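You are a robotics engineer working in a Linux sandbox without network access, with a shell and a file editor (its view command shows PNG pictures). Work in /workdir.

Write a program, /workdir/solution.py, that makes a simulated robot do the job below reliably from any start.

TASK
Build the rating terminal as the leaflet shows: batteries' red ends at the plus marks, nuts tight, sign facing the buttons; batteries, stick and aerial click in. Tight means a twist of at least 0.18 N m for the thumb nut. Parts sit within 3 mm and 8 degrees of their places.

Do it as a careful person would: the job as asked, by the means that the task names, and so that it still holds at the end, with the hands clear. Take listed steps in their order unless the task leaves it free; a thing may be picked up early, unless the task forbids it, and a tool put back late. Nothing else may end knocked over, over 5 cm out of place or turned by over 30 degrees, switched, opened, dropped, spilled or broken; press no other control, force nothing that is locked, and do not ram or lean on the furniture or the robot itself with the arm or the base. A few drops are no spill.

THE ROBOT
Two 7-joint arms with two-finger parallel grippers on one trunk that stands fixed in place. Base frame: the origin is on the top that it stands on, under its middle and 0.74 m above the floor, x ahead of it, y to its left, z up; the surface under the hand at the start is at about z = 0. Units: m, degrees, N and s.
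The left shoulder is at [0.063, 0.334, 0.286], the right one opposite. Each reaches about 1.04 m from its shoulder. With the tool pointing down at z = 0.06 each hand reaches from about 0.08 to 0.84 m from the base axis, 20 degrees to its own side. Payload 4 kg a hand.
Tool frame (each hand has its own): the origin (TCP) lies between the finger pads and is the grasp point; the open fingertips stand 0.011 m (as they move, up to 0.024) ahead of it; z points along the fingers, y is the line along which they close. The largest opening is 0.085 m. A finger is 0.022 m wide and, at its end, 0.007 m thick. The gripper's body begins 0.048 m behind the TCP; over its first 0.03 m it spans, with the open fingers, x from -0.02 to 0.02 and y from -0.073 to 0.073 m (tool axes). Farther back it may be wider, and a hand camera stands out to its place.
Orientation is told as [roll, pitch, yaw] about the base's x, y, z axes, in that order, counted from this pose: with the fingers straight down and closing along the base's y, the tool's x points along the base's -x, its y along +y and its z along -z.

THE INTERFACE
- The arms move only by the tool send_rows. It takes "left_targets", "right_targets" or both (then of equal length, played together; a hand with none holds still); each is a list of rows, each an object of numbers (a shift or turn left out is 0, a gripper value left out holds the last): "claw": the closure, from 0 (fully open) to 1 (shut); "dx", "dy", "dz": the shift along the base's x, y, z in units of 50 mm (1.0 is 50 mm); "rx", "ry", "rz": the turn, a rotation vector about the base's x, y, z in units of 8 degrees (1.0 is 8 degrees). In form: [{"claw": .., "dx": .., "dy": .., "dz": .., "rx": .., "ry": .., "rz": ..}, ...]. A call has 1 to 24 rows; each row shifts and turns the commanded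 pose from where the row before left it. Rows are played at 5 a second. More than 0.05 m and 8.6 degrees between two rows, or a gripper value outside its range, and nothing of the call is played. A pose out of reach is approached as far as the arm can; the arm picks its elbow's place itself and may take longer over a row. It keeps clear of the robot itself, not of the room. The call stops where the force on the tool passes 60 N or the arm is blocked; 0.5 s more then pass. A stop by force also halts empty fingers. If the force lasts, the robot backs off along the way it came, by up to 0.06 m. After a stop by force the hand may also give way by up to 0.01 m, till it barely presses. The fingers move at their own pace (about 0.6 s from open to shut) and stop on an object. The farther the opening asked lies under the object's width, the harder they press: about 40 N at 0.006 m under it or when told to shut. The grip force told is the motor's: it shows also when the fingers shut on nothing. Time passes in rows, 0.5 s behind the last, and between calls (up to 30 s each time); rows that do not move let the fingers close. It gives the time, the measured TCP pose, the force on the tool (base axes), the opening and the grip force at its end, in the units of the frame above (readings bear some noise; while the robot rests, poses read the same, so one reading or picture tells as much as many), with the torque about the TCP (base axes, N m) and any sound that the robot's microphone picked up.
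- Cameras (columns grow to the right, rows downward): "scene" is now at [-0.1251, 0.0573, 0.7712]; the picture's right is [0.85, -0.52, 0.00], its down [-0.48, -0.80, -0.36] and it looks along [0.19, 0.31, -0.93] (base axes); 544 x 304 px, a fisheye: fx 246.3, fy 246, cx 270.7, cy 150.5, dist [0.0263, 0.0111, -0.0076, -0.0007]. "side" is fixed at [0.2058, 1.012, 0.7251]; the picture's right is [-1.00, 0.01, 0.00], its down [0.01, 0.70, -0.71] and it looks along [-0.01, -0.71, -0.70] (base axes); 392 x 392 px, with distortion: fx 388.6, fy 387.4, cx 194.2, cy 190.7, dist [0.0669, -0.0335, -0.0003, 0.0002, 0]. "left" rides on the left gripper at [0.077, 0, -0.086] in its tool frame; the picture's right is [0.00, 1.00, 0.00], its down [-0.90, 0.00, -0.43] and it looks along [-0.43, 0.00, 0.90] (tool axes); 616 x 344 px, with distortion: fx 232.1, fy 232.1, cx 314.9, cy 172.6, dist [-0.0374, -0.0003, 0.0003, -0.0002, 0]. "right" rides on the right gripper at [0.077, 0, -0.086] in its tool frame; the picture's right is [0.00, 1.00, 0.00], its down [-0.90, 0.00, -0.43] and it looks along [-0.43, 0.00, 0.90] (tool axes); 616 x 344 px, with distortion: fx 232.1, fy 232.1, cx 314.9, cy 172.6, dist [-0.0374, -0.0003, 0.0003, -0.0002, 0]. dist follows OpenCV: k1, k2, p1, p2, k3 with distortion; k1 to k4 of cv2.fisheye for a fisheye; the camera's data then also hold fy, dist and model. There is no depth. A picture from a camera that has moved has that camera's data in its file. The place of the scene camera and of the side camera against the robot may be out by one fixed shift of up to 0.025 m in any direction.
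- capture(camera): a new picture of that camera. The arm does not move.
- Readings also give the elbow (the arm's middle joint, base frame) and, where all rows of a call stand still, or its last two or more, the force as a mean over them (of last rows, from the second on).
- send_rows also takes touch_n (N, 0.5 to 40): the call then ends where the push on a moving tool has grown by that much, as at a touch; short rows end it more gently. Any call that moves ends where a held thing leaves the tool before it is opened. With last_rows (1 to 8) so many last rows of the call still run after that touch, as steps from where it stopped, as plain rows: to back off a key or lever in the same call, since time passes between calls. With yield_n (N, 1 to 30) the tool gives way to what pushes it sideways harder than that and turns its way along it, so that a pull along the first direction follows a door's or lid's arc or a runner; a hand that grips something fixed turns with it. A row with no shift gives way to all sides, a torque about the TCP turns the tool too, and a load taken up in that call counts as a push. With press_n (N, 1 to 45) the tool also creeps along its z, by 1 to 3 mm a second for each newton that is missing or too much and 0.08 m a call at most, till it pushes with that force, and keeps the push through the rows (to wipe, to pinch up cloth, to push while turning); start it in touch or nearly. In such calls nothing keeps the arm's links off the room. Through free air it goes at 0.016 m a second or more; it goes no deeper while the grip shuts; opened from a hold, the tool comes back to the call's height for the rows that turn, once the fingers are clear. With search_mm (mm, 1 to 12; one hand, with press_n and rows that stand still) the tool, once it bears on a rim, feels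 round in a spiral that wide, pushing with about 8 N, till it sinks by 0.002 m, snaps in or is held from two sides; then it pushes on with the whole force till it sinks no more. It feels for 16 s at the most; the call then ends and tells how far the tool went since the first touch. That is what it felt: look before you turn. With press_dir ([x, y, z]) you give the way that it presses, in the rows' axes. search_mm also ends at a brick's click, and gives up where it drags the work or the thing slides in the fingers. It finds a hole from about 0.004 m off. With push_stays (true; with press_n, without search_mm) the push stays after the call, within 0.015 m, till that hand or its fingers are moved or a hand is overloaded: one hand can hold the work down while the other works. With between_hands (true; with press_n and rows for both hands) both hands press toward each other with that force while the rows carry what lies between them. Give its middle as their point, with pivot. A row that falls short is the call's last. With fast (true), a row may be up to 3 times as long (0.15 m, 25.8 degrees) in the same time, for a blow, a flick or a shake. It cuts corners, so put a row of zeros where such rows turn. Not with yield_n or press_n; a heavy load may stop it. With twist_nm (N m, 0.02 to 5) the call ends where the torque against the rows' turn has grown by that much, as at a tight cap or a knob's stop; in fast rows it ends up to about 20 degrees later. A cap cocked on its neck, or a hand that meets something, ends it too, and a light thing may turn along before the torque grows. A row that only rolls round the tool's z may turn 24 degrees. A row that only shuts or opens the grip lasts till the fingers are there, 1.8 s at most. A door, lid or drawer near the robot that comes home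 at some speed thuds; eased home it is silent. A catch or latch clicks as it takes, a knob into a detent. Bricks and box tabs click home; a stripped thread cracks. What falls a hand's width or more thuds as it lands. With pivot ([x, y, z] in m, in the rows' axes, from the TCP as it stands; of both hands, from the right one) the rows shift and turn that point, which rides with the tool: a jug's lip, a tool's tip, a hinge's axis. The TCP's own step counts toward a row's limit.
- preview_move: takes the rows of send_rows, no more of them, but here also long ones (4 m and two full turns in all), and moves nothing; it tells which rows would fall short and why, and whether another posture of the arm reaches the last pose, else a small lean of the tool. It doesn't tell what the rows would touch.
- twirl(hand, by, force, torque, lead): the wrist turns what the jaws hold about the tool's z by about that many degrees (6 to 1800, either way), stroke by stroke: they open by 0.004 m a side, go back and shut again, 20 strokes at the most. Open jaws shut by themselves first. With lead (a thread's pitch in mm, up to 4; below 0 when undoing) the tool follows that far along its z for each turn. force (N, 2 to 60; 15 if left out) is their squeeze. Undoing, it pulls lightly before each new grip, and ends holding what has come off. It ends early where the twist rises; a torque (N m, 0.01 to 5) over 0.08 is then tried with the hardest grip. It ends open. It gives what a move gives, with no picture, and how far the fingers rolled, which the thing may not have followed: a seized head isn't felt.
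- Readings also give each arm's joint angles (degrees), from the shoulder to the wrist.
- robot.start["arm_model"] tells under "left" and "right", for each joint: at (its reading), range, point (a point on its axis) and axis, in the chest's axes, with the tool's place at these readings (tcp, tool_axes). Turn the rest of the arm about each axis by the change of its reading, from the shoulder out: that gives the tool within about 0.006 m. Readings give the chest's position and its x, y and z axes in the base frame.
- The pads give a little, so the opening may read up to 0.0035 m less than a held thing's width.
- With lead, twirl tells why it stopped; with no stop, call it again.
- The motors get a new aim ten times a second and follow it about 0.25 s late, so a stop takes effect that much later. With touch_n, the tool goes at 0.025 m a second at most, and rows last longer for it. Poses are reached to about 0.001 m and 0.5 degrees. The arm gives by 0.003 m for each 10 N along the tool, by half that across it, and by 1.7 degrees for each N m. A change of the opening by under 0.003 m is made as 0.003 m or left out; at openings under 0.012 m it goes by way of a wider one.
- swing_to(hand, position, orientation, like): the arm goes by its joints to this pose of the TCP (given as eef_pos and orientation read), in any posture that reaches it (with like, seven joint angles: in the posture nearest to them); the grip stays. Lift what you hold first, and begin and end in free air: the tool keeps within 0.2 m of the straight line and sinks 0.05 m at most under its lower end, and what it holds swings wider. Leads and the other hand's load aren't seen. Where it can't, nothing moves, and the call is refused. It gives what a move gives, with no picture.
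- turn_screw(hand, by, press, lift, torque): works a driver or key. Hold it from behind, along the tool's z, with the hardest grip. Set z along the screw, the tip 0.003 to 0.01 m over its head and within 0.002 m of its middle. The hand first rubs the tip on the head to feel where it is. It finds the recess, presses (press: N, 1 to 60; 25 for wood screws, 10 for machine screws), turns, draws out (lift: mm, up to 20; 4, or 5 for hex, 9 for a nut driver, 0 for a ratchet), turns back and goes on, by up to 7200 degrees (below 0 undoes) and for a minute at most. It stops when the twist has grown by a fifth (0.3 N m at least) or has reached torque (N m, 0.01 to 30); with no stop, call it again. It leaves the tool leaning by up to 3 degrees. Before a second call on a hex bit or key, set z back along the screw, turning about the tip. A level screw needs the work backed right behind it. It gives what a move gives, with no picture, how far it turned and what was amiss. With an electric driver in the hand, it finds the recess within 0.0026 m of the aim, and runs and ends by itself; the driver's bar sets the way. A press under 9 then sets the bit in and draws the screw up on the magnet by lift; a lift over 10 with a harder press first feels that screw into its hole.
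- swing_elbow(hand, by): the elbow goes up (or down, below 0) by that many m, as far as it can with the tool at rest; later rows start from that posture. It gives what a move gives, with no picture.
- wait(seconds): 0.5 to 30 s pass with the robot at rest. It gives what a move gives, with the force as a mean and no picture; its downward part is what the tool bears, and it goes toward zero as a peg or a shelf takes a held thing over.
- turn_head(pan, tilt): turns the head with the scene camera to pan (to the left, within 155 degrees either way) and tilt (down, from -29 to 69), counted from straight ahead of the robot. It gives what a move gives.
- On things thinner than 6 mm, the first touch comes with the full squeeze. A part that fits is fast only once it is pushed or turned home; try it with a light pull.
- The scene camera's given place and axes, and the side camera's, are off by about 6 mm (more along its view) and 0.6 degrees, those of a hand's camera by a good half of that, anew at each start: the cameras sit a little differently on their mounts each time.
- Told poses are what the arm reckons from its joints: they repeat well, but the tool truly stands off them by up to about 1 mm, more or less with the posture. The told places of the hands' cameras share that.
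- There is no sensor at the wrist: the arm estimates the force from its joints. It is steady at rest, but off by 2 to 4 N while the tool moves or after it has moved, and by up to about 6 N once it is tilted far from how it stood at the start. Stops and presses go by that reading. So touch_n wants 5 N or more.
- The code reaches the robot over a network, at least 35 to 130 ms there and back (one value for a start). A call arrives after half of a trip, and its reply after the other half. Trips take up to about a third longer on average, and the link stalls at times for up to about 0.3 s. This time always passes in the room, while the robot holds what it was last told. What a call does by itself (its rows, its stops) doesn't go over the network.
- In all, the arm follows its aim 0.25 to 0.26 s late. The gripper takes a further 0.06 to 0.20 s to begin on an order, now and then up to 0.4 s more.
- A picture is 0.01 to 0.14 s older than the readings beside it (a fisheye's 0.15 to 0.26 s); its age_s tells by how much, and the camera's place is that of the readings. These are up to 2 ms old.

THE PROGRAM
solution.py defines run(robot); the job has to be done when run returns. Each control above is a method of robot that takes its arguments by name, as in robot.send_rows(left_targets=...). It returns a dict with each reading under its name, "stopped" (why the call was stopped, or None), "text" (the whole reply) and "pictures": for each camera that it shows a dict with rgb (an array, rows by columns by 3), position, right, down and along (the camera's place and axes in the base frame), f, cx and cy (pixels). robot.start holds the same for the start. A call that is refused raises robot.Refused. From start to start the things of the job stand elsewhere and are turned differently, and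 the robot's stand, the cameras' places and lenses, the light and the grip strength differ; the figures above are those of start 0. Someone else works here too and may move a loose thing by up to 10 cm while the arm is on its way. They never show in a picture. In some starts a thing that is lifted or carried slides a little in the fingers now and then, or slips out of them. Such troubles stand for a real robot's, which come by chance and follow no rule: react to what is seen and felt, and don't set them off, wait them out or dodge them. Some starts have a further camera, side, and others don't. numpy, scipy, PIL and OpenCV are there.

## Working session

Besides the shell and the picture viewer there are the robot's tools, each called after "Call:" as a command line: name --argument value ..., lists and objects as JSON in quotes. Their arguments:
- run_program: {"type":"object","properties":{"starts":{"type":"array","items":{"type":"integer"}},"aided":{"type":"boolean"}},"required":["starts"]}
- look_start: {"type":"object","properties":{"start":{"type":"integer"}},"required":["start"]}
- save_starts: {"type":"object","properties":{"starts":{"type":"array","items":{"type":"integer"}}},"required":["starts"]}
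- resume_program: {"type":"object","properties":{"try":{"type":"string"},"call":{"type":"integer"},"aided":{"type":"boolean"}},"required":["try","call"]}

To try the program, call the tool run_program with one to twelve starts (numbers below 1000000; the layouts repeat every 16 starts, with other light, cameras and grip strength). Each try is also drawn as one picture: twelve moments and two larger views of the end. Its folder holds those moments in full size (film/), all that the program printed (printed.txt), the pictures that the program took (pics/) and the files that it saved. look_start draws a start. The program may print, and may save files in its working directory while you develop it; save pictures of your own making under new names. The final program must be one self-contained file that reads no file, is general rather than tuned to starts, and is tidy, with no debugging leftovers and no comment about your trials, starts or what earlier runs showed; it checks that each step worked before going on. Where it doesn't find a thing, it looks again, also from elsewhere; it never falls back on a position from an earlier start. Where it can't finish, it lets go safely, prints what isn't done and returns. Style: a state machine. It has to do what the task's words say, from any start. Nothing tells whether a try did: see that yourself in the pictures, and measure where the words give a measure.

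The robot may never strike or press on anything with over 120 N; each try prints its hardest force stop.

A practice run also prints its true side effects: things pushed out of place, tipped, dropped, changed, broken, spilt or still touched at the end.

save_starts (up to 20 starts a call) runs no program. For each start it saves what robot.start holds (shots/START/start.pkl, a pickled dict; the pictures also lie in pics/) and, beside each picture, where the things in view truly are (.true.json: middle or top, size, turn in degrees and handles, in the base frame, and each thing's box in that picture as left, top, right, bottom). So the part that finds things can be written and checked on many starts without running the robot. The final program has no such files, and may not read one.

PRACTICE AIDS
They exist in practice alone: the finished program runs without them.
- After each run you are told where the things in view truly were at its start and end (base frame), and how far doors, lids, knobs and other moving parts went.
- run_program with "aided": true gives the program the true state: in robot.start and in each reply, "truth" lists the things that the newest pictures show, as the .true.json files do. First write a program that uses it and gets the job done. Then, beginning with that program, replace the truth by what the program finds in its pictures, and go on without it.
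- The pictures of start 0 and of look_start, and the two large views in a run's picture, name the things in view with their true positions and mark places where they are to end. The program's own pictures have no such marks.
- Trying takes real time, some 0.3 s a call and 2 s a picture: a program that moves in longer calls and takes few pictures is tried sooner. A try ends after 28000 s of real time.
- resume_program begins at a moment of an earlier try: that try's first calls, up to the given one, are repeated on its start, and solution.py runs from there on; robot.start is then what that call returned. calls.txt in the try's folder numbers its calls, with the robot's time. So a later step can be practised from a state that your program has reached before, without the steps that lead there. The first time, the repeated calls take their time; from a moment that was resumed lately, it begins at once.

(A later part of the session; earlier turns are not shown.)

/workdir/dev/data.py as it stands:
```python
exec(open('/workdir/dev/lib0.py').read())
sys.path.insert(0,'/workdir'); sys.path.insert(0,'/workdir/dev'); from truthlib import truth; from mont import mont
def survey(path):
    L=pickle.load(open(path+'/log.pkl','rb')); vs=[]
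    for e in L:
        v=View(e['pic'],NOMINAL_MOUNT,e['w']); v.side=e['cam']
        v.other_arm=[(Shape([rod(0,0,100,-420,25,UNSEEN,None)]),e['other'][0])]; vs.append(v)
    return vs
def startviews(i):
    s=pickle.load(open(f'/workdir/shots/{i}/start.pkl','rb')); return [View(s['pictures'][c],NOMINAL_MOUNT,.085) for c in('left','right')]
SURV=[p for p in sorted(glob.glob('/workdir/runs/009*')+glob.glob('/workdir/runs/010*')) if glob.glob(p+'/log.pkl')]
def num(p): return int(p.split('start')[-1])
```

```bash
cd /workdir; cat src/30_arm.py
```

```text
# --------------------------------------------------------------------------- the arms

UPPER_ARM, FOREARM, WRIST = 0.4208, 0.3143, 0.3095


class Setback(Exception):
    """A move or a step did not turn out as planned."""


class NoWay(Setback):
    """An arm cannot get to where it should go."""


class Stuck(Setback):
    """A part stands in its seat but does not go home."""


def pointing(position, yaw, pitch=0):
    """A tool pose that points down, turned by yaw and pitched about its closing axis."""
    return level(*position, yaw) @ frame(TOOL_DOWN) @ turn(EY, pitch)


def heading(T):
    """A tool's orientation as its yaw (degrees) and the rotation vector that tips it from upright."""
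    attitude = Rotation.from_matrix(T[:3, :3] @ TOOL_DOWN)
    yaw = np.degrees(2 * np.arctan2(*attitude.as_quat()[2:]))
    return yaw, (Rotation.from_euler("z", -yaw, degrees=True) * attitude).as_rotvec()


def between(A, B, step=0.04, degrees=8.0):
    """Poses on the straight way from A (left out) to B."""
    far, turned = apart(A, B)
    count = max(1, int(np.ceil(max(far / step, turned / degrees) - 1e-6)))
    spin = to_twist(inverse(A) @ B)[3:]
    return [moved(A @ from_twist(np.r_[0, 0, 0, spin * t]), (B[:3, 3] - A[:3, 3]) * t) for t in np.arange(1, count + 1) / count]


def row(A, B):
    step = (B[:3, 3] - A[:3, 3]) / 0.05
    spin = Rotation.from_matrix(B[:3, :3] @ A[:3, :3].T).as_rotvec(degrees=True) / 8
    return dict(zip(("dx", "dy", "dz", "rx", "ry", "rz"), np.r_[step, spin].tolist()))


def arch(start, goal, height, bulge, spin, timing):
    """A way that rises to height, crosses over with a bulge away from the robot and sinks to the goal.

    It turns by spin degrees; timing is the share of the crossing at which it does so, or None for all along.
    """
    (yaw, tipped), (_, tipped_at_goal) = heading(start), heading(goal)
    a, b = (np.r_[T[:2, 3], max(T[2, 3], height)] for T in (start, goal))
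    keys = np.array([(0, 0), (1, 1)] if timing is None else [(0, 0), (timing, 0), (timing, 1), (1, 1)], float)
    sway = np.degrees(length(tipped_at_goal - tipped))
    poses = [start]
    for first, last in zip(keys, keys[1:]):
        crossed, turned = last - first
        count = int(np.ceil(max(crossed * (length(b - a) + 2 * bulge) / 0.036, np.hypot(turned * spin, crossed * sway) / 7.6)))
        for t, u in np.linspace(first, last, count + 1):
            attitude = turn(EZ, yaw + u * spin) @ from_twist(np.r_[0, 0, 0, tipped + t * (tipped_at_goal - tipped)])
            poses.append(moved(attitude @ frame(TOOL_DOWN), a + t * (b - a) + np.sin(np.pi * t) * bulge * EX))
    way = [start]
    for pose in poses[1:] + [goal]:
        if np.abs(pose - way[-1]).max() > 1e-5:
            way += between(way[-1], pose, 0.045, 8.3)
    return way


class Linkage:
    """An arm's chain of joints. It foresees the postures that a way leads to: the arm follows with the least motion."""

    def __init__(self, model, chest):
        self.points = np.vstack([model["point"], model["tcp"]]) + chest
        self.axes, self.at, self.attitude = unit(model["axis"]), np.array(model["at"]), np.array(model["tool_axes"]).T
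        self.ends = np.minimum(np.abs(model["range"]).max(1), (180, 180, 120, 180, 120, 180, 180))

    def chain(self, postures):
        """For rows of joint angles: the places of the joints and the TCP, the tool's attitude, and the Jacobian."""
        own = Rotation.from_rotvec(((postures - self.at).T[..., None] * self.axes[:, None]).reshape(-1, 3), degrees=True)
        turns = np.array(list(itertools.accumulate(own.as_matrix().reshape(7, -1, 3, 3), np.matmul)))
        links = np.einsum("knij,kj->nki", turns, np.diff(self.points, axis=0))
        points = self.points[0] + np.pad(links.cumsum(1), ((0, 0), (1, 0), (0, 0)))
        hinges = np.einsum("knij,kj->nki", turns, self.axes)
        jacobian = np.concatenate([np.cross(hinges, points[:, -1:] - points[:, :-1]), hinges], 2).swapaxes(1, 2)
        return points, turns[-1] @ self.attitude, jacobian

    def toward(self, postures, pose):
        points, attitudes, J = self.chain(postures)
        miss = np.c_[pose[:3, 3] - points[:, -1], Rotation.from_matrix(pose[:3, :3] @ attitudes.swapaxes(1, 2)).as_rotvec()]
        motion = J.swapaxes(1, 2) @ np.linalg.solve(J @ J.swapaxes(1, 2) + 1e-5 * np.eye(6), miss[..., None])
        return postures + np.degrees(motion[..., 0])

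    def swivels(self, posture, pose, count):
        """Postures that keep the tool at its pose, in order: count small steps to either side of the given one."""
        found = collections.deque([np.array(posture)])
        for side, add in ((-1, found.appendleft), (1, found.append)):
            posture = found[-1]
            free = side * np.linalg.svd(self.chain(posture[None])[2][0])[2][-1]
            for _ in range(count):
                onward = np.linalg.svd(self.chain(posture[None])[2][0])[2][-1]
                free = onward * np.sign(onward @ free)
                posture = self.toward(posture[None] + 6 * free, pose)[0]
                add(posture)
        return np.array(found)

    def unease(self, postures, bodies):
        """For each posture: how near it is to the joints' ends or its elbow to a body (1 is too near), and how askew it is."""
        elbows = self.chain(postures)[0][:, 3]
        gaps = np.min([shape.gap(carry(inverse(T), elbows)) for shape, T in bodies], 0)
        spare = np.delete(self.ends - np.abs(postures), 3, 1).min(1)
        return np.maximum(np.maximum((0.13 - gaps) / 0.065, (30 - spare) / 28), 0), np.abs(postures[:, 2]) / 55


class Arm:
    """One arm with its gripper and hand camera. Poses are corrected by what that camera has shown."""

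    def __init__(self, robot, readings, side):
        self.robot, self.readings, self.side = robot, readings, side
        self.sign = 1 if side == "left" else -1
        self.shoulder = np.array([0.06, 0.33 * self.sign, 0.2858])
        self.linkage = Linkage(readings["arm_model"][side], readings["chest position"])
        self.mount, self.offset, self.bias = NOMINAL_MOUNT, np.zeros(3), np.zeros(3)
        self.aim = self.pose
        self.clicked = False

    def read(self, name):
        return self.readings[f"{self.side}_{name}"]

    @property
    def pose(self):
        attitude = Rotation.from_euler("xyz", self.read("orientation"), degrees=True).as_matrix()
        return frame(attitude @ TOOL_DOWN, self.read("eef_pos") + self.bias)

    @property
    def width(self):
        return float(np.clip(self.read("grip_width"), 0, FULL_OPENING + 0.0003))

    @property
    def force(self):
        return np.array(self.read("wrist_force"))

    @property
    def bodies(self):
        """Rough stand-ins for the hand and the elbow, as seen by the other arm."""
        hand = Shape([rod(0, 0, 100, -420, 25, UNSEEN, None)])
        return [(hand, self.pose), (Shape([rod(0, 0, 70, -70, 70, UNSEEN, None)]), frame(None, self.read("elbow")))]

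    def postures(self, poses):
        """For each pose: how far the wrist is from the shoulder, how it is bent and how the hand is rolled."""
        poses = np.asarray(poses)
        fingers = poses[:, :3, 2]
        wrist = poses[:, :3, 3] - WRIST * fingers - self.shoulder
        span = lengths(wrist)
        sag = np.arccos(np.clip((span ** 2 + FOREARM ** 2 - UPPER_ARM ** 2) / (2 * span * FOREARM), -1, 1))
        slope = (np.arcsin(wrist[:, 2] / span) - sag)[:, None]
        forearm = np.cos(slope) * unit(wrist * (1, 1, 0)) + np.sin(slope) * EZ
        hinge = np.cross(forearm, fingers)
        bend = np.arctan2(lengths(hinge), (forearm * fingers).sum(1))
        roll = np.arctan2((hinge * poses[:, :3, 0]).sum(1), -(hinge * poses[:, :3, 1]).sum(1))
        return span, np.degrees(bend), np.degrees(roll)

    def strain(self, poses):
        """For each pose: 0 if it is reached with ease, more near the arm's limits, infinite beyond them."""
        span, bend, roll = self.postures(poses)
        nearness = np.stack([(0.275 - span) / 0.03, (span - 0.69) / 0.032, (bend - 100) / 12, (20 - bend) / 17,
                             (np.abs(roll) - 135) / 38])
        return np.where(nearness.max(0) > 1, np.inf, (np.maximum(nearness, 0) ** 2).sum(0))

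    def take(self, reply):
        self.readings.update({name: value for name, value in reply.items() if name != "pictures"})
        self.clicked |= any(line.startswith("heard") and ("snap" in line or "click" in line) for line in reply["text"].splitlines())
        return reply["stopped"]

    def rows(self, poses):
        return [row(A, B) for A, B in zip([self.aim] + poses, poses)]

    def play(self, poses, **options):
        """Runs through the poses; gives the reason if the robot stopped short of the last."""
        for first in range(0, len(poses), 24):
            part = poses[first:first + 24]
            stopped = self.take(self.robot.send_rows(**{f"{self.side}_targets": self.rows(part)}, **options))
            self.aim = self.pose if stopped or "press_n" in options else part[-1]
            if stopped:
                return stopped
        return None

    def follow(self, way):
        """Goes a way through free air, and makes up for a shortfall at its end."""
        for _ in range(3):
            stopped = self.play(way)
            far, turned = apart(self.pose, way[-1])
            if not stopped and far < 2.5 * MM and turned < 1.5:
                return
            self.aim = self.pose
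            if stopped or far > 0.04 or length(self.force) > 12:
                break
            way = between(self.aim, way[-1])
        raise Setback(stopped) if stopped else NoWay(f"the {self.side} arm fell short")

    def line(self, goal, step=0.03):
        self.follow(between(self.aim, goal, step))

    def feel(self, goal, step, newtons):
        """Goes slowly toward the goal; tells whether the hand met something."""
        return bool(self.play(between(self.aim, goal, step), touch_n=newtons))

    def press(self, newtons, rows=5, **options):
        self.play([self.aim] * rows, press_n=newtons, press_dir=[0, 0, -1], **options)

    def press_to_click(self):
        """Presses ever harder until something clicks, and eases off."""
        for newtons in (25, 36, 45):
            if not self.clicked:
                self.press(newtons)
        for _ in range(4):
            if not self.clicked and self.force[2] < 51:
                self.play([moved(self.aim, -MM * EZ)])
        self.aim = self.pose
        self.ease()

    def ease(self):
        """Takes the push off what the hand bears on."""
        for _ in range(6):
            if self.force[2] < 6:
                break
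            self.play([moved(self.aim, (self.force[2] - 2) / 3 * MM * EZ)])
            self.aim = self.pose

    def grip(self, width):
        claw = float(np.clip(1 - width / FULL_OPENING, 0, 1))
        self.take(self.robot.send_rows(**{f"{self.side}_targets": [{"claw": claw}]}))

    def twirl(self, degrees, pitch, torque):
        """Screws what is between the fingers; gives how far they rolled, and the reason if they stopped short."""
        reply = self.robot.twirl(hand=self.side, by=float(degrees), force=25, torque=torque, lead=float(np.copysign(pitch, degrees)))
        stopped = self.take(reply)
        self.aim = self.pose
        return reply["fingers rolled"], stopped

    def wrench(self, degrees):
        """Turns what is between the fingers a little; gives the twist that it bore, by what letting go takes off."""
        opening, twists = self.width, []
        if self.read("joint angles")[-1] > 130:
            self.line(self.aim @ turn(EZ, -40))
        self.grip(0)
        self.play([self.aim @ turn(EZ, degrees)])
        for width in (0, opening):
            twists.append(self.read("torque")[2])
            self.grip(width)
        return np.mean(twists) - self.read("torque")[2]

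    def swing(self, goal, posture):
        orientation = Rotation.from_matrix(goal[:3, :3] @ TOOL_DOWN).as_euler("xyz", degrees=True)
        self.take(self.robot.swing_to(hand=self.side, position=(goal[:3, 3] - self.bias).tolist(),
                                      orientation=orientation.tolist(), like=np.array(posture, float).tolist()))
        self.aim = self.pose

    def untangle(self, goal):
        """Rises and goes to the goal by the joints, which brings them back from their ends."""
        self.play(between(self.aim, moved(self.aim, max(0, 0.28 - self.aim[2, 3]) * EZ), 0.03))
        self.swing(goal, (0, 10, 0, 100, 0, 70, 0))

    def look(self):
        view = View(self.robot.capture(camera=self.side)["pictures"][self.side], self.mount, self.width, self.offset)
        self.bias = self.bias + view.tool[:3, 3] - self.pose[:3, 3]
        self.aim = moved(self.aim, 0.6 * (view.tool[:3, 3] - self.aim[:3, 3]))
        return view

    def can_follow(self, way):
        """Asks the robot whether it can go this way without meeting itself."""
        stride = int(np.ceil(len(way) / 24))
        rows = self.rows(way[::-1][::stride][::-1])
        return "every row is in reach" in self.robot.preview_move(**{f"{self.side}_targets": rows})["text"]

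    def ways(self, start, goal, balls, bodies):
        """Ways from start to goal that the arm reaches and that keep clear of the bodies, lowest first."""
        room = min(0.015, clearance([start, goal], balls, bodies, 0.02) - 0.002)
        spin = wrap(heading(goal)[0] - heading(start)[0])
        for height, bulge, timing in itertools.product((0, 0.11, 0.15, 0.2, 0.27, 0.36), (0, 0.07, 0.15), (None, 0.5, 0, 1)):
            if 0 < height < min(start[2, 3], goal[2, 3]):
                continue
            for degrees in (spin, spin - np.copysign(360, spin)):
                way = arch(start, goal, height, bulge, degrees, timing)
                out_of_reach = np.isinf(self.strain(way))
                strays = out_of_reach[np.argmin(out_of_reach):].any()
                if strays or np.abs(np.diff(self.postures(way)[2])).max(initial=0) > 60:
                    continue
                if clearance(way, balls, bodies, room) >= room:
                    yield way[1:] or way

    def set_elbow(self, way, bodies, now=24):
        """Swivels the elbow to where it will fare best along the way; tells whether it will do there."""
        pose, furniture = self.aim, [bodies[index] for index in unseen(bodies)]
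        starts = self.linkage.swivels(self.read("joint angles"), pose, now)
        courses = np.array(list(itertools.accumulate(way, self.linkage.toward, initial=starts)))
        near, askew = (values.reshape(courses.shape[:2]) for values in self.linkage.unease(courses.reshape(-1, 7), furniture))
        on_the_swivel = np.r_[np.maximum.accumulate(near[0, now::-1])[:0:-1], np.maximum.accumulate(near[0, now:])]
        effort = np.abs(np.arange(len(starts)) - now)
        costs = 3 * near.max(0) ** 2 + (3 * near ** 2 + askew ** 2).mean(0) + askew[-1] ** 2 + 0.3 * (effort > 0) + 0.02 * effort
        costs[np.maximum(on_the_swivel, near.max(0)) > max(1, near[0, now] + 0.02)] = np.inf
        best = costs.argmin()
        if np.isinf(costs[best]):
            return False
        for index in np.linspace(now, best, 1 + (effort[best] + 3) // 4)[1:]:
            self.swing(pose, starts[round(index)])
        return True

    def travel(self, goal, bodies, load=np.zeros((0, 4)), onward=()):
        """Goes to the goal through free air, provided that it could go on from there through `onward`."""
        balls = np.concatenate([hand_balls(round(self.width, 3)), load])
        for way in itertools.islice(self.ways(self.aim, goal, balls, bodies), 0, 13, 4):
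            if self.set_elbow(way + list(onward), bodies) and self.can_follow(way + list(onward)):
                self.follow(way)
                return
        raise NoWay(f"the {self.side} arm has no way there")
```

```bash
cd /workdir; cat dev/lg.sh; cat dev/st.py; cat dev/harness.py
```

```text
#!/bin/bash
# compact log of a run: lg.sh 019 [start]
cat /workdir/runs/$1_start${2:-*}/log.txt | sed 's/the \(left\|right\) tool went since the first touch//; s/stopped in row [0-9]* (\(left\|right\) hand)//; s/, or is held from two sides.*//; s/  */ /g' | tr -d "{}'" | cut -c1-${W:-200}
# load a saved state offline:  job=load('runs/012_start0', 74)
import glob,sys,os
_cwd=os.getcwd(); os.makedirs('/tmp/st',exist_ok=True); os.chdir('/tmp/st'); __name__='dev'
for f in sorted(glob.glob('/workdir/src/*.py'))+['/workdir/dev/harness.py']: exec(compile(open(f).read(),f,'exec'))
os.chdir('/workdir'); sys.path.insert(0,'dev'); from mont import mont
import json
fit=_fit
def load(run,n,name=''):
    job=_load(sorted(glob.glob(f'{sorted(glob.glob("runs/"+run+"*"))[0]}/states/{n:04d}_{name}*'))[-1],None)[0]
    for a,b in zip(job.parts,parts_list(job.case)): a.kind,a.finder,a.shape,a.home=b.kind,b.finder,b.shape,b.home; a.seat[:3,3]=b.seat[:3,3]
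    return job
def picfile(run,n):
    d=sorted(glob.glob("runs/"+run+"*"))[0]; caps=[int(l.split()[0]) for l in open(d+'/calls.txt') if 'capture' in l]
    fs=sorted((f for f in glob.glob(d+'/pics/*.png') if not os.path.basename(f).startswith('000_')),key=lambda f:int(os.path.basename(f).split('_')[0]))
    return fs[caps.index(n)-len(caps)]
def pic(run,n,job,w=None):
    f=picfile(run,n); p=json.load(open(f[:-3]+'json')); p['rgb']=cv2.imread(f)[:,:,::-1].copy()
    a=job.left if 'left' in f else job.right; v=View(p,a.mount,a.width if w is None else w,a.offset); return v
def overlay(v,items,others=(),s=3,size=None,centre=None):
    im=cv2.resize(np.clip(v.rgb,0,255).astype(np.uint8)[:,:,::-1],None,fx=s,fy=s,interpolation=cv2.INTER_CUBIC).copy()
    for (sh,T),col in zip(items,[(255,0,255),(0,255,0),(255,255,0),(0,255,255)]*9):
        e=Edges(v,sh,T,[b for b in list(others)+list(items) if b[1] is not T]+v.hiding)
        for p in v.project(carry(T,e.points)): cv2.circle(im,tuple(np.round((p*s+(s-1)/2)*8).astype(int)),7,col,-1,cv2.LINE_AA,3)
    if size:
        c=v.project(carry(items[0][1],items[0][0].middle) if centre is None else centre)*s; im=cv2.getRectSubPix(im,(size*s,size*s),(float(round(c[0])),float(round(c[1]))))
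    return im
def mload(i,pat='*choose*',k=0): return _load(sorted(glob.glob(f'/tmp/mock{i}/states/{pat}'))[k],None)[0]
def top(job,extra=(),s=700):
    im=np.full((int(.8*s),int(1.3*s),3),255,np.uint8); P=lambda p:np.round(np.c_[(0.85-p[:,1])*s,(0.7-p[:,0])*s]).astype(np.int32)
    for (sh,T),col in [(b,(0,0,0)) for b in job.bodies()+job.rest]+[(b,(0,0,255)) for b in extra]:
        if sh is WALL: continue
        for so in (sh.solids if sh is TRUNK else [None]):
            cv2.polylines(im,[cv2.convexHull(P(carry(T,so.corners() if so else sh.corners)))],True,col,1,cv2.LINE_AA)
        if sh is CASE:
            for p in P(carry(T,[(-.113,.036,0),(.113,.036,0)])): cv2.circle(im,tuple(map(int,p)),4,col,-1)
    return im
def calviews(run,side):
    d=sorted(glob.glob("runs/"+run+"*"))[0]; S=sorted(glob.glob(d+'/states/*')); a=int(os.path.basename([s for s in S if 'calibrate' in s][-1])[:4]); b=int(os.path.basename([s for s in S if 'find_parts' in s][-1])[:4])
    job=load(run,a,'calibrate'); caps=[int(l.split()[0]) for l in open(d+'/calls.txt') if 'capture' in l and a<int(l.split()[0])<=b and side in picfile(run,int(l.split()[0]))]
    return job,[pic(run,n,job,w) for n,w in zip(caps,(.085,.03,.06,.015))]
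def state(run,name,k=0): return load(run,int(os.path.basename(sorted(glob.glob(f'{sorted(glob.glob("runs/"+run+"*"))[0]}/states/*{name}*'))[k])[:4]),name)
exec(open('/workdir/dev/data.py').read().split('def truth')[0].split('\n',99)[0]) if 0 else None
def true_things(i):
    out=[]
    for f in sorted(glob.glob(f'/workdir/shots/{i%16}/pics/*true.json')):
        j=json.load(open(f))
        for t in (j if isinstance(j,list) else j['things']):
            if not any(u['name']==t['name'] and u['centre']==t['centre'] for u in out): out.append(t)
    return out
def true_tray(i):
    t=[t for t in true_things(i) if 'sign' in t['name']][0]; return level(*t['centre'][:2],0,t['yaw'])@shift(0,-.085,0)

# ======================= dev harness (not part of the final program)
import pickle, sys, types, io, os, glob, time
_G=globals(); _m=types.ModuleType('sol'); _m.__dict__.update(_G); sys.modules['sol']=_m
for _v in list(_G.values()):
    if isinstance(_v,type) and _v.__module__==__name__: _v.__module__='sol'
np.set_printoptions(precision=2,suppress=True,linewidth=200)
_LOG=open('log.txt','w')
_ELB=open('elbow.txt','w')
def log(*a): print(*a,file=_LOG,flush=True)
def _consts():
    c={}
    for k,v in _G.items():
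        if isinstance(v,(Shape,Flat,Small,Kind)): c[k]=v
    return c
class _Spy:
    def __init__(s,r): s._r=r; s.start=r.start; s.Refused=r.Refused; s.n=0; s.t=r.start['time']; s.last=None; s.j={}; s.bad=0; s.truth=r.start.get('truth')
    def __getattr__(s,name):
        def f(**k):
            s.n+=1
            try: r=getattr(s._r,name)(**k)
            except s.Refused as e: log('   REFUSED',name,e); raise
            s.t=r.get('time',s.t)
            s.j={a:r.get(a+'_joint angles',s.j.get(a)) for a in('left','right')}
            if name not in('capture','preview_move'): print(s.n,name,*[(a[0],r[a+'_elbow'],s.j[a]) for a in ('left','right')],file=_ELB,flush=True)
            if r.get('truth'): s.truth=r['truth']
            if name=='capture': s.last=s.n; return r
            extra=[l for l in r['text'].split('\n') if l and not l.startswith(('left joints','right joints','left_','right_','chest','head','time','truth','every row'))]
            extra=[l.split(';')[0].replace('the force on the tool changed by as much as was asked','TOUCH') if 'as was asked' in l else l for l in extra]
            opt={a:b for a,b in k.items() if not a.endswith('targets') and a!='press_dir'}
            h=k.get('hand') or ('left' if 'left_targets' in k else 'right')
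            rows=k.get(h+'_targets',[]); claw=rows and 'claw' in rows[-1]
            if name=='preview_move':
                s.bad+=bool(extra)
                if extra and s.bad%10==1: log(f'   #{s.n} preview({s.bad})',str(extra)[str(extra).find('('):][:90],s.j.get(h))
            elif name=='swing_to' and not extra: log(f'   #{s.n} swing {h[0]}',np.round(k['like']),np.round(np.array(s.j[h])-k['like']),np.round((np.array(r[h+'_eef_pos'])-k['position'])*1e3,1))
            elif name=='twirl': log(f'   #{s.n} twirl',round(k['by']),'z',r[h+'_eef_pos'][2],*extra,s.j[h])
            elif _STATE=='tighten' and not extra: print(round(r[h+'_torque'][2],2),end=' ',file=_LOG)
            elif extra or (opt and _STATE!='pick') or (claw and rows[-1]['claw']>.99) or VERBOSE:
                log(f'   #{s.n} {s.t} {h[0]} {name if name!="send_rows" else len(rows)}',opt,'z',round(r[h+'_eef_pos'][2]*1e3,1),'F',r[h+'_wrist_force'],*([np.array(r[h+'_eef_pos'][:2])*1e3,'M',r[h+'_torque']] if VERBOSE else []),'w',r[h+'_grip_width'],r[h+'_grasp_force'],*extra,*([r[h+'_joint angles']] if VERBOSE else []))
            return r
        return f
def _save(job,state):
    if state.__name__ not in SAVE: return
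    ids={id(v):k for k,v in _consts().items()}; ids[id(job.robot)]='ROBOT'
    class P(pickle.Pickler):
        def persistent_id(s,o): return ids.get(id(o))
    os.makedirs('states',exist_ok=True)
    tones={id(v):v.__dict__.pop('tones',None) for v in job.views}
    for v in job.views: v.rgb=v.rgb.astype(np.uint8)
    P(open(f'states/{job.robot.n:04d}_{state.__name__}.pkl','wb')).dump((job,state.__name__,job.robot.n))
    for v in job.views:
        v.rgb=v.rgb.astype(np.float32)
        if tones[id(v)] is not None: v.tones=tones[id(v)]
def _load(path,robot):
    c=dict(_consts(),ROBOT=robot)
    class U(pickle.Unpickler):
        def persistent_load(s,k): return c[k]
        def find_class(s,m,n): return _G[n] if n in _G and m=='sol' else super().find_class(m,n)
    job,name,n=U(open(path,'rb')).load()
    for v in job.views: v.rgb=v.rgb.astype(np.float32); v.__dict__.setdefault('in_the_way',v.__dict__.get('other_arm'))
    job.board,job.plate=job.parts[3],job.parts[9]
    return job,name,n
SAVE=('drag_case','survey','calibrate','find_parts','choose','pick','align','insert','tighten','release','finish','inspect','recover','push_home')
_fit=fit; _refit=refit; _SPY=None; _STATE=''
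def refit(views,shape,T,others,leeway,about=None):
    T2,q=_refit(views,shape,T,others,leeway,about)
    A=about if about is not None else frame(None,carry(T,shape.middle)); d=to_twist(inverse(A)@T2@inverse(T)@A)
    if _SPY and not sys._getframe(1).f_code.co_name=="confirm": log(f'     fit#{_SPY.last} {"held" if about is not None else "seat" if leeway is SETTLED else "guide"} q={q:.2f} d',np.round(d[:3]*1e3,1),np.round(np.degrees(d[3:]),1))
    return T2,q
_travel=Arm.travel
def _tr(s,goal,bodies,load=np.zeros((0,4)),onward=()):
    try: _travel(s,goal,bodies,load,onward)
    except NoWay as e:
        if _SPY and 'no way' in str(e):
            ws=list(itertools.islice(s.ways(s.aim,goal,np.concatenate([hand_balls(round(s.width,3)),load]),bodies),13))
            if getattr(s,'_nw',None)!=_SPY.n: log('     noway',s.side,len(ws),'ways',s.aim[:3,3],round(heading(s.aim)[0]),'->',goal[:3,3],round(heading(goal)[0]),np.array(s.postures([s.aim,goal])).T.ravel(),np.round(s.read('joint angles')))
            s._nw=_SPY.n; os.makedirs('states',exist_ok=True); pickle.dump((s.side,s.aim,goal,[T for _,T in bodies],load,list(onward),dict(s.readings,pictures=0)),open(f'states/{_SPY.n:04d}_noway.pk','wb'))
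        raise
Arm.travel=_tr
def _truth(job,t):
    if t is None or t.pose is None: return ''
    c=carry(t.pose,t.shape.middle); s=f'{c*1e3} tip{angle(t.pose[:3,2],EZ):.0f}'
    tr=job.robot.truth
    if tr:
        x=min(tr,key=lambda x:length(c-x['centre'])); s+=f' | {x["name"]} {np.round((x["centre"]-c)*1e3,1)} t{x["tilt"]}'
    return s
def run(robot):
    global _SPY,_STATE
    _SPY=spy=_Spy(robot)
    if RESUME and robot.start['time']>0:
        job,name,spy.n=_load(RESUME,spy); state=getattr(job,name); job.left.readings.update({k:v for k,v in robot.start.items() if k!='pictures'})
        fresh=parts_list(job.case)
        for k,v in Job(spy).__dict__.items(): job.__dict__.setdefault(k,v)
        for t in job.things: t.__dict__.setdefault('last_seen',None)
        if job.arm is None: job.arm=job.right
        for a,b in zip(job.parts,fresh):
            a.kind,a.finder,a.shape,a.home=b.kind,b.finder,b.shape,b.home; a.seat[:3,3]=b.seat[:3,3]
    else:
        job=Job(spy); state=job.rise
    while state is not None:
        _STATE=state.__name__; _save(job,state); t0=time.process_time()
        if STOP(job,state): break
        if _STATE not in('choose','bring','align'): log(f'[{spy.n} t={spy.t}] {_STATE}',job.part.name if job.part and _STATE in('approach','seek') else '',_truth(job,job.part) if _STATE in('pick',) else '',f'short {job.short()*1e3:.1f}' if _STATE in('insert','release','tighten') and job.held is not None else '')
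        if _STATE=='pick': m=job.move; log('     move',m.arm.side,'seat' if np.allclose(m.goal,job.seat(job.part)) else f'STAGE {m.goal[:3,3]*1e3}',f'cost {m.cost:.1f} tilt {angle(m.pick.tool[:3,2],-EZ):.0f},{angle(m.place.tool[:3,2],-EZ):.0f} open {m.pick.opening*1e3:.0f},{m.place.opening*1e3:.0f}',np.array(m.arm.postures([m.place.tool])).ravel())
        c0=job.case.pose
        f0=job.failed; state=job.step(state)
        if job.failed is not f0 and job.failed: log('  !! SETBACK',job.failed)
        if _STATE=='drag_case': log('     drag',job.arm.side,(job.case.pose-c0)[:2,3]*1e3,round(wrap(yaw_of(job.case.pose)-yaw_of(c0)),1),'room',round(job.spare_room(c0),3),round(job.spare_room(job.case.pose),3))
        if _STATE=='find_parts':
            for t in job.things: log('    ',t.name,_truth(job,t))
        if _STATE=='calibrate':
            for a in job.arms: d=to_twist(inverse(NOMINAL_MOUNT)@a.mount); log('    ',a.side,d[:3]*1e3,np.degrees(d[3:]),a.offset*1e3)
        if time.process_time()-t0>4: log(f'     cpu {time.process_time()-t0:.0f}')
    print('fitted',sum(t.fitted for t in job.parts),'time',spy.t)
```

```bash
cd /workdir; ls runs | tail -12; ls runs/031_start10* | head -30; cat src/15_models.py
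```

```text
030_start5
030_start6
030_start7
030_start8
031_start10
031_start11
031_start14
031_start17
031_start18
031_start29
031_start38
031_start9
calls.txt
elbow.txt
film
film.png
log.txt
pics
printed.txt
solution.py
states


# --------------------------------------------------------------------------- the things (sizes in mm)

WOOD, WHITE, STEEL, BLACK = (200, 170, 120), (225, 228, 228), (205, 205, 205), (36, 37, 40)
HOLE, SLATE, GREY, BRASS = (6, 6, 8), (105, 113, 124), (132, 139, 149), (185, 145, 35)
UNSEEN = (20, 20, 20)  # marks solids that only hide things: their edges are never matched
PAINTS = {"red": (200, 38, 30), "orange": (230, 120, 20), "yellow": (230, 200, 35), "teal": (22, 150, 160),
          "green": (35, 155, 55), "purple": (105, 38, 165), "blue": (25, 78, 180), "black": BLACK}
BUTTON_COLOURS = ("red", "orange", "yellow", "teal", "green")
SIDES = (-1, 1)
BAYS, BAY_Y, MARK_X, MARK_Y = (-67, 0, 67), 36, 20, 16
FLOOR, RAILS, RIM, PLATE_SEAT = 7.2, 11.6, 28.6, 30
STUD_X, STUD_Y, BUTTON_Y, BUTTON_PITCH, BLOCK_Y, SOCKET_X = 113, 36, -34, 42, 46, 67
PLATE_TOP, BOARD_TOP, TRAY_TOP = 3.8, 3, 12


def case_shape():
    wall, shaded = (130, 140, 155), (70, 78, 92)
    solids = [box(0, 0, 264, 134, 0, FLOOR, SLATE, None)]
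    solids += [box(0, BUTTON_Y + side * 15, 236, 6, FLOOR, RAILS, (128, 138, 150), "top") for side in SIDES]
    for side in SIDES:
        solids += [box(0, side * 68.1, 270, 3.8, 0, RIM, wall, "all"), box(side * 133.1, 0, 3.8, 132.4, 0, RIM, wall, "all"),
                   rod(side * STUD_X, STUD_Y, 7, FLOOR, RIM - 0.1, shaded), rod(side * STUD_X, STUD_Y, 7, RIM - 0.1, RIM, wall, "top"),
                   rod(side * STUD_X, STUD_Y, 2.8, RIM, 44, STEEL), rod(side * 110, BUTTON_Y, 2.3, FLOOR, 21, shaded, None)]
    for x in BAYS:
        solids.append(box(x, BAY_Y, 36, 8, FLOOR, 10.5, BLACK))
        for side in SIDES:
            solids += [patch(x + side * MARK_X, MARK_Y, 9.2, 2.6, FLOOR, (235, 170, 160)),
                       box(x + side * 27.3, BAY_Y, 2.3, 10, FLOOR, 20.5, shaded, None),
                       patch(x + side * 27.3, BAY_Y, 2.3, 10, 20.5, STEEL)]
            solids += [box(x + side * 18, BAY_Y + across * 9, 5.7, 2.7, FLOOR, 18, BLACK) for across in SIDES]
    return Shape(solids)


def board_shape():
    solids = [box(0, 0, 236, 42, 0, BOARD_TOP, (35, 130, 60), "all", [(side * 110, 0, 2.95) for side in SIDES])]
    solids += [rod(k * BUTTON_PITCH, 0, 8.9, BOARD_TOP, 12, (55, 55, 60), "all", 4.1) for k in range(-2, 3)]
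    for side in SIDES:
        solids += [box((k - 1.5) * BUTTON_PITCH, side * 11.1, 9, 6, BOARD_TOP, 4, (50, 52, 55), "top") for k in range(4)]
        solids.append(patch(0, side * 17, 200, 3, BOARD_TOP, (175, 165, 70)))
    return Shape(solids)


def plate_shape():
    holes = [(k * BUTTON_PITCH, BUTTON_Y, 14.7) for k in range(-2, 3)] + [(side * STUD_X, STUD_Y, 3.3) for side in SIDES]
    solids = [box(0, 0, 270, 140, 0, PLATE_TOP, WHITE, "all", holes),
              box(0, BLOCK_Y, 82, 18, PLATE_TOP, 19.8, WHITE), patch(0, BLOCK_Y, 70.6, 4.6, 19.8, BLACK),
              box(-SOCKET_X, BLOCK_Y, 21.6, 13.6, PLATE_TOP, 16.2, (50, 50, 50), "all"), patch(-SOCKET_X, BLOCK_Y, 12.7, 5.3, 16.2, HOLE),
              rod(SOCKET_X, BLOCK_Y, 6.1, PLATE_TOP, 7.8, BRASS, "all"), rod(SOCKET_X, BLOCK_Y, 2.55, 7.8, 14.8, BRASS)]
    solids += [patch((k - 2) * BUTTON_PITCH, -10, 29.7, 7.6, PLATE_TOP, PAINTS[name]) for k, name in enumerate(BUTTON_COLOURS)]
    return Shape(solids)


def tray_shape():
    solids = [box(0, 0, 250, 210, 0, TRAY_TOP, GREY, "all"), box(0, 85, 84, 20, TRAY_TOP, 28, GREY)]
    solids += [rod(50 * k, -80, 4.3, TRAY_TOP, TRAY_TOP + 0.05, HOLE, "top") for k in range(-2, 3)]
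    solids += [box(38 * k + 19, y, 5, 3, TRAY_TOP, 16, GREY, None) for k in range(-3, 3) for y in (-34, -15)]
    return Shape(solids)


def button_shape(paint):
    return Shape([rod(0, 0, 3.7, 0, 7, paint, None), rod(0, 0, 17.15, 7, 10, paint, "all"),
                  rod(0, 0, 14, 10, 24, paint, "flanks"), cone(0, 0, 14, 12.1, 24, 30, paint)])


CASE, BOARD, PLATE, TRAY = case_shape(), board_shape(), plate_shape(), tray_shape()
BATTERY = Shape([rod(0, 0, 7, -24.5, 9, BLACK, "all"), rod(0, 0, 7, 9, 24.5, PAINTS["red"], "all")])
NUT = Shape([rod(0, 0, 12.8, -2.2, 7, BLACK, "all", 3.2), rod(0, 0, 7, -7, -2.2, BLACK, "all", 3.2)])
STICK = Shape([box(0, 0, 12, 4.5, 0, 9, (165, 165, 170)), box(0, 0, 17.4, 8.6, 9, 41.7, PAINTS["purple"], "all")])
AERIAL = Shape([rod(0, 0, 6.3, 0, 28, BLACK, "all"), cone(0, 0, 6.3, 3.9, 28, 79, BLACK)])
SIGN = Shape([box(0, 0, 70, 4, 0, 75, PAINTS["blue"], "all")])
LEAFLET = Shape([box(0, 75 + 6.5 * k, 434, 194 - 13 * k, 22.5 * k, 22.5 * k + 22.5, UNSEEN, None) for k in range(12)])
WALL = Shape([box(0, -500, 3000, 1000, -500, 1500, UNSEEN, None)])
PLATE_REST = Shape([box(0, 100, 136, 276, -100, 100, UNSEEN, None)])  # in the frame of the board that lies on it
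FOOTPRINT = np.concatenate([points for points, _ in box(0, 0, 270, 140, 0, 7, UNSEEN, "top").outline(10 * MM)])
TRUNK = Shape([rod(0, 0, 51, 0, 50, UNSEEN, None), rod(0, 0, 44, 50, 88, UNSEEN, None), box(-21, 0, 158, 56, 86, 109, UNSEEN, None),
               box(-25, 0, 85, 34, 109, 400, UNSEEN, None), box(-90, 0, 140, 150, 400, 850, UNSEEN, None)]
              + [rod(60, side * 330, 48, 0, 340, UNSEEN, None) for side in SIDES])

NOMINAL_MOUNT = frame(Rotation.from_euler("ZXZ", (-90, 25.5, 180), degrees=True).as_matrix(), (0.077, 0, -0.0857))
FULL_OPENING = 0.085
TURNING_HAND = np.array([(*(out * compass(degrees) + z * EZ), 0.023) for out, z in ((0.08, 0.165), (0.068, 0.228))
                         for degrees in range(0, 360, 15)])  # the balls that the camera sweeps through above a nut


def fingertip(width):
    """How far the fingertips stand ahead of the TCP at this opening."""
    return np.sqrt(0.0575 ** 2 - (width / 2 - 0.0057) ** 2) - 0.033


def finger_shape(width, matched=False):
    """The fingers as their own camera sees them: to match with a picture, or to hide what is behind."""
    y, tip = width / 2 / MM, fingertip(width) / MM
    solids = []
    for side in SIDES:
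        if matched:
            solids += [box(0, side * (y + 4.15), 22, 5.1, tip - 37.5, tip - 3.5, (250, 250, 250), "all"),
                       box(0, side * (y + 0.8), 21.8, 1.6, tip - 37.5, tip - 3.5, BLACK, "all"),
                       box(0, side * (y + 0.8), 15, 1.6, tip - 3.5, tip - 0.4, BLACK, None),
                       box(0, side * (y + 10), 15, 6.5, tip - 39.5, tip - 7.5, BLACK, "all")]
        else:
            solids += [box(0, side * (y + 3.6), 22.6, 7.2, tip - 38, tip - 2.5, UNSEEN, None),
                       box(0, side * (y + 7), 16, 14, tip - 40, tip + 0.3, UNSEEN, None)]
        solids += [box(0, side * (y + 18), 28, 32, tip - 62, tip - 42, UNSEEN, None),
                   box(0, side * (37 + y / 2), 40, 64 + y / 4, -95, tip - 56, UNSEEN, None)]
    return Shape(solids + [box(0, 0, 72, 80, -150, -68, UNSEEN, None)])


@functools.lru_cache(maxsize=None)
def hand_balls(width):
    """The gripper, its camera and the wrist as balls (x, y, z, radius) in the tool's frame."""
    y, tip = width / 2 / MM, fingertip(width) / MM
    half = [(x, y + dy, tip, 0) for x in (-11, -5.5, 0, 5.5, 11) for dy in (0, 3.7, 7.4)]
    half += [(x, y + 3.7, tip - z, 3.7) for x in (-7.5, -2.5, 2.5, 7.5) for z in range(4, 39, 5)]
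    half += [(x, y + 7.3 + max(0, z - 14) * 0.3, tip - z, 6) for x in (-3, 3) for z in range(13, 45, 6)]
    half += [(x, y + dy, tip - 50, 9) for x in (-7, 7) for dy in (9, 23)]
    half += [(x, (y + 23) * (1 - t) + (55 + y / 5) * t, (tip - 50) * (1 - t) - 85 * t, 10) for x in (-9, 9) for t in (0.33, 0.67, 1)]
    half += [(x, y / 2 + 12, tip / 2 - 52, 12) for x in (-8, 8)] + [(62, 25, -160, 24), (0, 10, -102, 38)]
    rest = [(80, 0, -97, 22), (55, 0, -118, 16), (-48, 0, -110, 22), (0, 0, -140, 42)] + [(0, 0, -z, 48) for z in (185, 230, 275, 320)]
    half = np.array(half, float)
    return np.concatenate([half, half * (1, -1, 1, 1), np.array(rest, float)]) * MM
```

```bash
cd /workdir; W=230 dev/lg.sh 031 10 | tail -n +18 | head -40; echo ......; W=230 dev/lg.sh 031 14 | grep -n -A45 "approach aerial" | head -60
```

```text
 #56 swing l [ 21. 7. -6. 137. 1. 36. 36.] [ 4. -0. 4. -0. -1. 0. 1.] [-0.1 0.3 0. ]
 !! SETBACK the left cameras place was not found
 left [3.34 1.82 4.7 ] [-0.01 -0.15 -0.21] [0. 0. 0.]
 right [0. 0. 0.] [0. 0. 0.] [0. 0. 0.]
 cpu 25
[63 t=83.3] recover 
[64 t=109.8] survey 
 #65 swing l [ 22. -2. 3. 136. 0. 46. -115.] [13. -0. 13. 0. 1. 0. -1.] [ 0.3 -0.1 0.6]
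 #66 swing l [ 9. -2. -9. 135. -0. 46. -114.] [ 9. -0. 9. 0. 0. 0. -0.] [ 0.2 -0.2 0.6]
 #67 swing l [ -8. -1. -26. 135. -1. 46. -114.] [11. -0. 11. 0. 0. 0. -0.] [0.1 0.1 0.4]
 #68 swing l [ -21. -1. -38. 135. -1. 46. -113.] [ 3. -0. 3. -0. 0. 0. -0.] [0.1 0. 0.4]
 #84 swing r [ 17. -17. 3. 123. 10. 66. -49.] [-1. 0. -1. -0. -0. -0. 0.] [ 0.1 -0.1 -0.2]
 #85 swing r [ 3. -17. -6. 123. 7. 65. -43.] [ 1. 0. 1. -0. 0. -0. -1.] [ 0.1 0. -0.2]
 #98 swing l [-12. -19. -24. 122. -8. 63. 0.] [-2. -0. -1. -0. -1. 0. 1.] [-0.2 0.4 -0.3]
 #99 swing l [ 6. -17. -12. 123. -2. 63. -9.] [-2. -0. -1. -0. -0. 0. 1.] [-0.1 0.3 0.1]
 #100 swing l [ 20. -17. -3. 123. 2. 63. -15.] [-1. -0. -0. -0. -0. 0. 1.] [-0.2 0.2 0.1]
 #101 swing l [ 38. -18. 9. 123. 8. 63. -23.] [-0. -0. -0. -0. -0. 0. 0.] [-0.2 0.3 0.1]
 #102 swing l [ 51. -19. 18. 123. 12. 64. -29.] [-4. 0. -3. -0. -1. -0. 2.] [-0.3 0.2 0.2]
 cpu 10
[105 t=154.6] calibrate 
 #115 swing l [ 36. 8. 10. 135. -2. 37. 40.] [ 1. -0. 1. -0. -0. 0. 0.] [-0.1 0.1 0. ]
 #116 swing l [ 20. 9. -7. 135. 2. 37. 35.] [ 3. -0. 3. -0. -1. 0. 1.] [-0.1 0.2 0. ]
 #124 swing l [ 20. 6. 2. 139. -0. 36. -115.] [ 5. -0. 6. -0. -1. 0. 2.] [ 0.5 -0. -0.2]
 #125 swing l [ 4. 6. -16. 138. 3. 36. -119.] [ 3. -0. 4. -0. -1. 0. 2.] [ 0.1 -0.1 -0.2]
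 #126 swing l [ -11. 8. -33. 138. 7. 36. -123.] [ 3. -0. 3. -0. -1. 0. 2.] [ 0.1 -0.1 -0.2]
 #138 swing r [ 72. 51. -2. 58. 2. 71. -40.] [-0. 0. 0. -0. -0. 0. 0.] [-0. 0.3 0.1]
 #139 swing r [ 77. 51. 10. 58. -9. 72. -34.] [-0. 0. -1. -0. 1. -0. -0.] [-0. 0.5 -0.2]
 left [3.35 1.2 4.85] [-0.33 -0.15 -0.32] [ 0. 0. -0.47]
 right [-1.38 -2.29 -1.05] [0. 0.58 0.07] [ 0.07 -0.81 -0.93]
 cpu 26
[146 t=228.2] find_parts 
 fit#146 guide q=0.88 d [ 0.7 0.3 -0.1] [-0. -0. 4.6]
 fit#146 guide q=0.95 d [ 0. 0.1 -0.2] [-0. -0. 0.]
 fit#146 guide q=0.93 d [-0.3 0. -0.3] [-0. 0.1 -0. ]
 fit#146 guide q=0.97 d [0.9 0.4 0. ] [-0. -0. 0.]
 fit#146 guide q=0.92 d [ 3. 1. -0.1] [ 0. -0. -0.]
 fit#146 guide q=0.88 d [ 0.5 -0.5 -0.1] [ 0. -0. 0.]
 fit#146 guide q=0.92 d [ 2.8 0.8 -0.1] [ 0. -0. 0.]
 fit#146 guide q=0.92 d [ 1.3 0.7 -0.1] [ 0. 0. -0.]
 fit#146 guide q=0.93 d [-1.2 0.1 -0.1] [-0. 0. 4.3]
......
339:[537 t=1110.2] approach aerial 
340- noway left 0 ways [ 0.44 -0.17 0.15] 120 -> [ 0.37 -0.21 0.1 ] 120 [ 0.65 73.07 -7.01 0.64 66.43 0.36] [ 43. 54. -24. 55. 20. 75. -4.]
341- !! SETBACK the left arm has no way there
342-[544 t=1123.0] recover 
343- #547 swing l [ 0. 10. 0. 100. 0. 70. 0.] [-34. -0. 33. -7. -5. 9. 8.] [-0.3 0. -0.4]
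344:[547 t=1133.4] approach aerial 
345- fit#554 guide q=0.86 d [-1. -0.3 -0.3] [ 0.1 -0.1 -0.1]
346- fit#554 guide q=0.88 d [ 0.1 -0.5 -0.5] [ 0.1 0.2 -0.1]
347-[554 t=1142.2] pick [ 370.79 -213.13 51.17] tip0 | aerial [-0.8 -0.9 0.8] t0 
348- move left seat cost 0.1 tilt 0,0 open 25,25 [ 0.34 27.24 -31.54]
349- #556 swing l [ 58. 53. -5. 60. 4. 67. -63.] [ 0. 0. 1. -0. -1. 0. 0.] [ 0. 0.2 -0.8]
350- #557 swing l [ 65. 53. 11. 61. -10. 67. -55.] [-0. 0. -1. -0. 0. 0. -0.] [ 0.3 0.2 -0.5]
351- #562 1156.0 l 1  z 50.4 F [1.3, -1.1, 0.1] w 0.0128 44.6
352- fit#563 held q=0.66 d [ 0.9 -0.1 0.1] [-0.4 2.3 -0. ]
353- fit#566 held q=0.62 d [-0.5 -0. -0.1] [ 0. 3.1 -0. ]
354- fit#566 held q=0.61 d [-1.6 -0. 0.5] [ 0. 5.7 -0. ]
355- noway left 0 ways [ 0.37 -0.21 0.1 ] 90 -> [0.3 0.1 0.11] 120 [ 0.64 66.23 -29.81 0.38 41.12 -12.89] [ 55. 54. -11. 60. 9. 67. 25.]
356- !! SETBACK the left arm has no way there
357- cpu 5
358-[566 t=1158.3] recover 
359- #567 1165.4 r wait seconds: 1 z 330.6 F [0.5, 1.4, -0.6] w 0.0208 0.0
360- #570 1170.5 l swing_to hand: left, position: [0.23963106768211545, 0.6595904244090559, 0.32991318214779675], orientation: [0.0, 0.0, -120.00000000024006], like: [0.0, 10.0, 0.0, 100.0, 0.0, 70.0, 0.0] z 294.8 F [2.6, 4.1, 1.1] w 
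361- !! SETBACK the aerial is not in the hand
362-[571 t=1170.5] recover 
363- #572 1172.2 r wait seconds: 1 z 330.3 F [0.5, 0.6, -1.2] w 0.0208 0.1
364-[573 t=1173.2] seek aerial 
365- fit#581 guide q=0.37 d [ 0.1 -0.3 0. ] [0. 0. 0.3]
366- fit#581 guide q=0.54 d [-1.1 0.5 -0. ] [-0. 0. -1.2]
367- fit#581 guide q=0.55 d [-4.9 -0.3 0.1] [-0. 0. -7.]
368- fit#581 guide q=0.60 d [-1.7 -0.3 0. ] [-0. -0. -3.4]
369- fit#581 guide q=0.47 d [ 0.8 -0.2 -0. ] [-0. -0. -1.6]
370- fit#581 guide q=0.51 d [0.1 0.1 0. ] [-0. -0. 0.1]
371- fit#581 guide q=0.20 d [ 3.1 -0.1 -0.1] [ 0. -0. 3.3]
372- fit#581 guide q=0.33 d [ 0.2 -0.3 0. ] [-0. 0. -0.4]
373- fit#581 guide q=0.68 d [-0. 0.4 0. ] [ 0. -0. 2.3]
374- fit#581 guide q=0.67 d [ 0. 0. -0.] [0. 0. 0.]
375- cpu 9
376:[581 t=1179.6] approach aerial 
377- #582 swing l [ 45. 42. -2. 60. 1. 77. -57.] [ 0. 0. 0. -0. 0. 0. -0.] [ 0.2 -0.7 0.3]
378- #583 swing l [ 39. 43. -15. 60. 10. 78. -62.] [ 1. -0. 1. -0. -0. 0. -0.] [-0.1 -0.5 -0.2]
379- #584 swing l [ 34. 45. -28. 60. 20. 79. -68.] [ 0. 0. 0. -0. 0. 0. -0.] [-0. 0.3 0.2]
380- fit#593 guide q=0.21 d [ 0.2 0.2 -0. ] [ 0. 0. -1.6]
381- fit#593 guide q=0.39 d [ 0. -0. -0.] [-0. -0. -0.]
382- fit#593 guide q=0.11 d [-0.1 -0.5 -0. ] [ 0. -0. 0.1]
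383- fit#593 guide q=0.65 d [-0.3 0.1 0. ] [ 0. -0. 0.5]
384- fit#593 guide q=0.27 d [ 1. -0.1 -0.2] [-0. -0. -0.2]
385- fit#593 guide q=0.13 d [-0.1 0.1 0. ] [-0. -0. 0.3]
386- fit#593 guide q=0.40 d [-0.1 0. 0. ] [-0. 0. 0.]
387- !! SETBACK no grasp takes the aerial further
388- cpu 9
389-[593 t=1207.3] recover 
390-[594 t=1217.3] seek aerial 
391- fit#600 guide q=0.64 d [-5.6 2. -0. ] [-0. -0. 2.3]
392- fit#600 guide q=0.68 d [ 9.2 0.6 -0. ] [-0. 0. -4.7]
393- fit#600 guide q=0.51 d [-0.2 -1.6 0. ] [0. 0. 0.]
394- fit#600 guide q=0.76 d [-0. -0. -0.] [ 0. 0. -0.]
395:[600 t=1222.9] approach aerial 
396- fit#607 guide q=0.61 d [-3.3 -0. 0.2] [0.1 0. 3.9]
397- fit#607 guide q=0.66 d [ 0.1 -0. 0.1] [ 0. -0. 0.]
398- fit#607 guide q=0.77 d [0.7 2.2 0.2] [-0. 0. -0.4]
```

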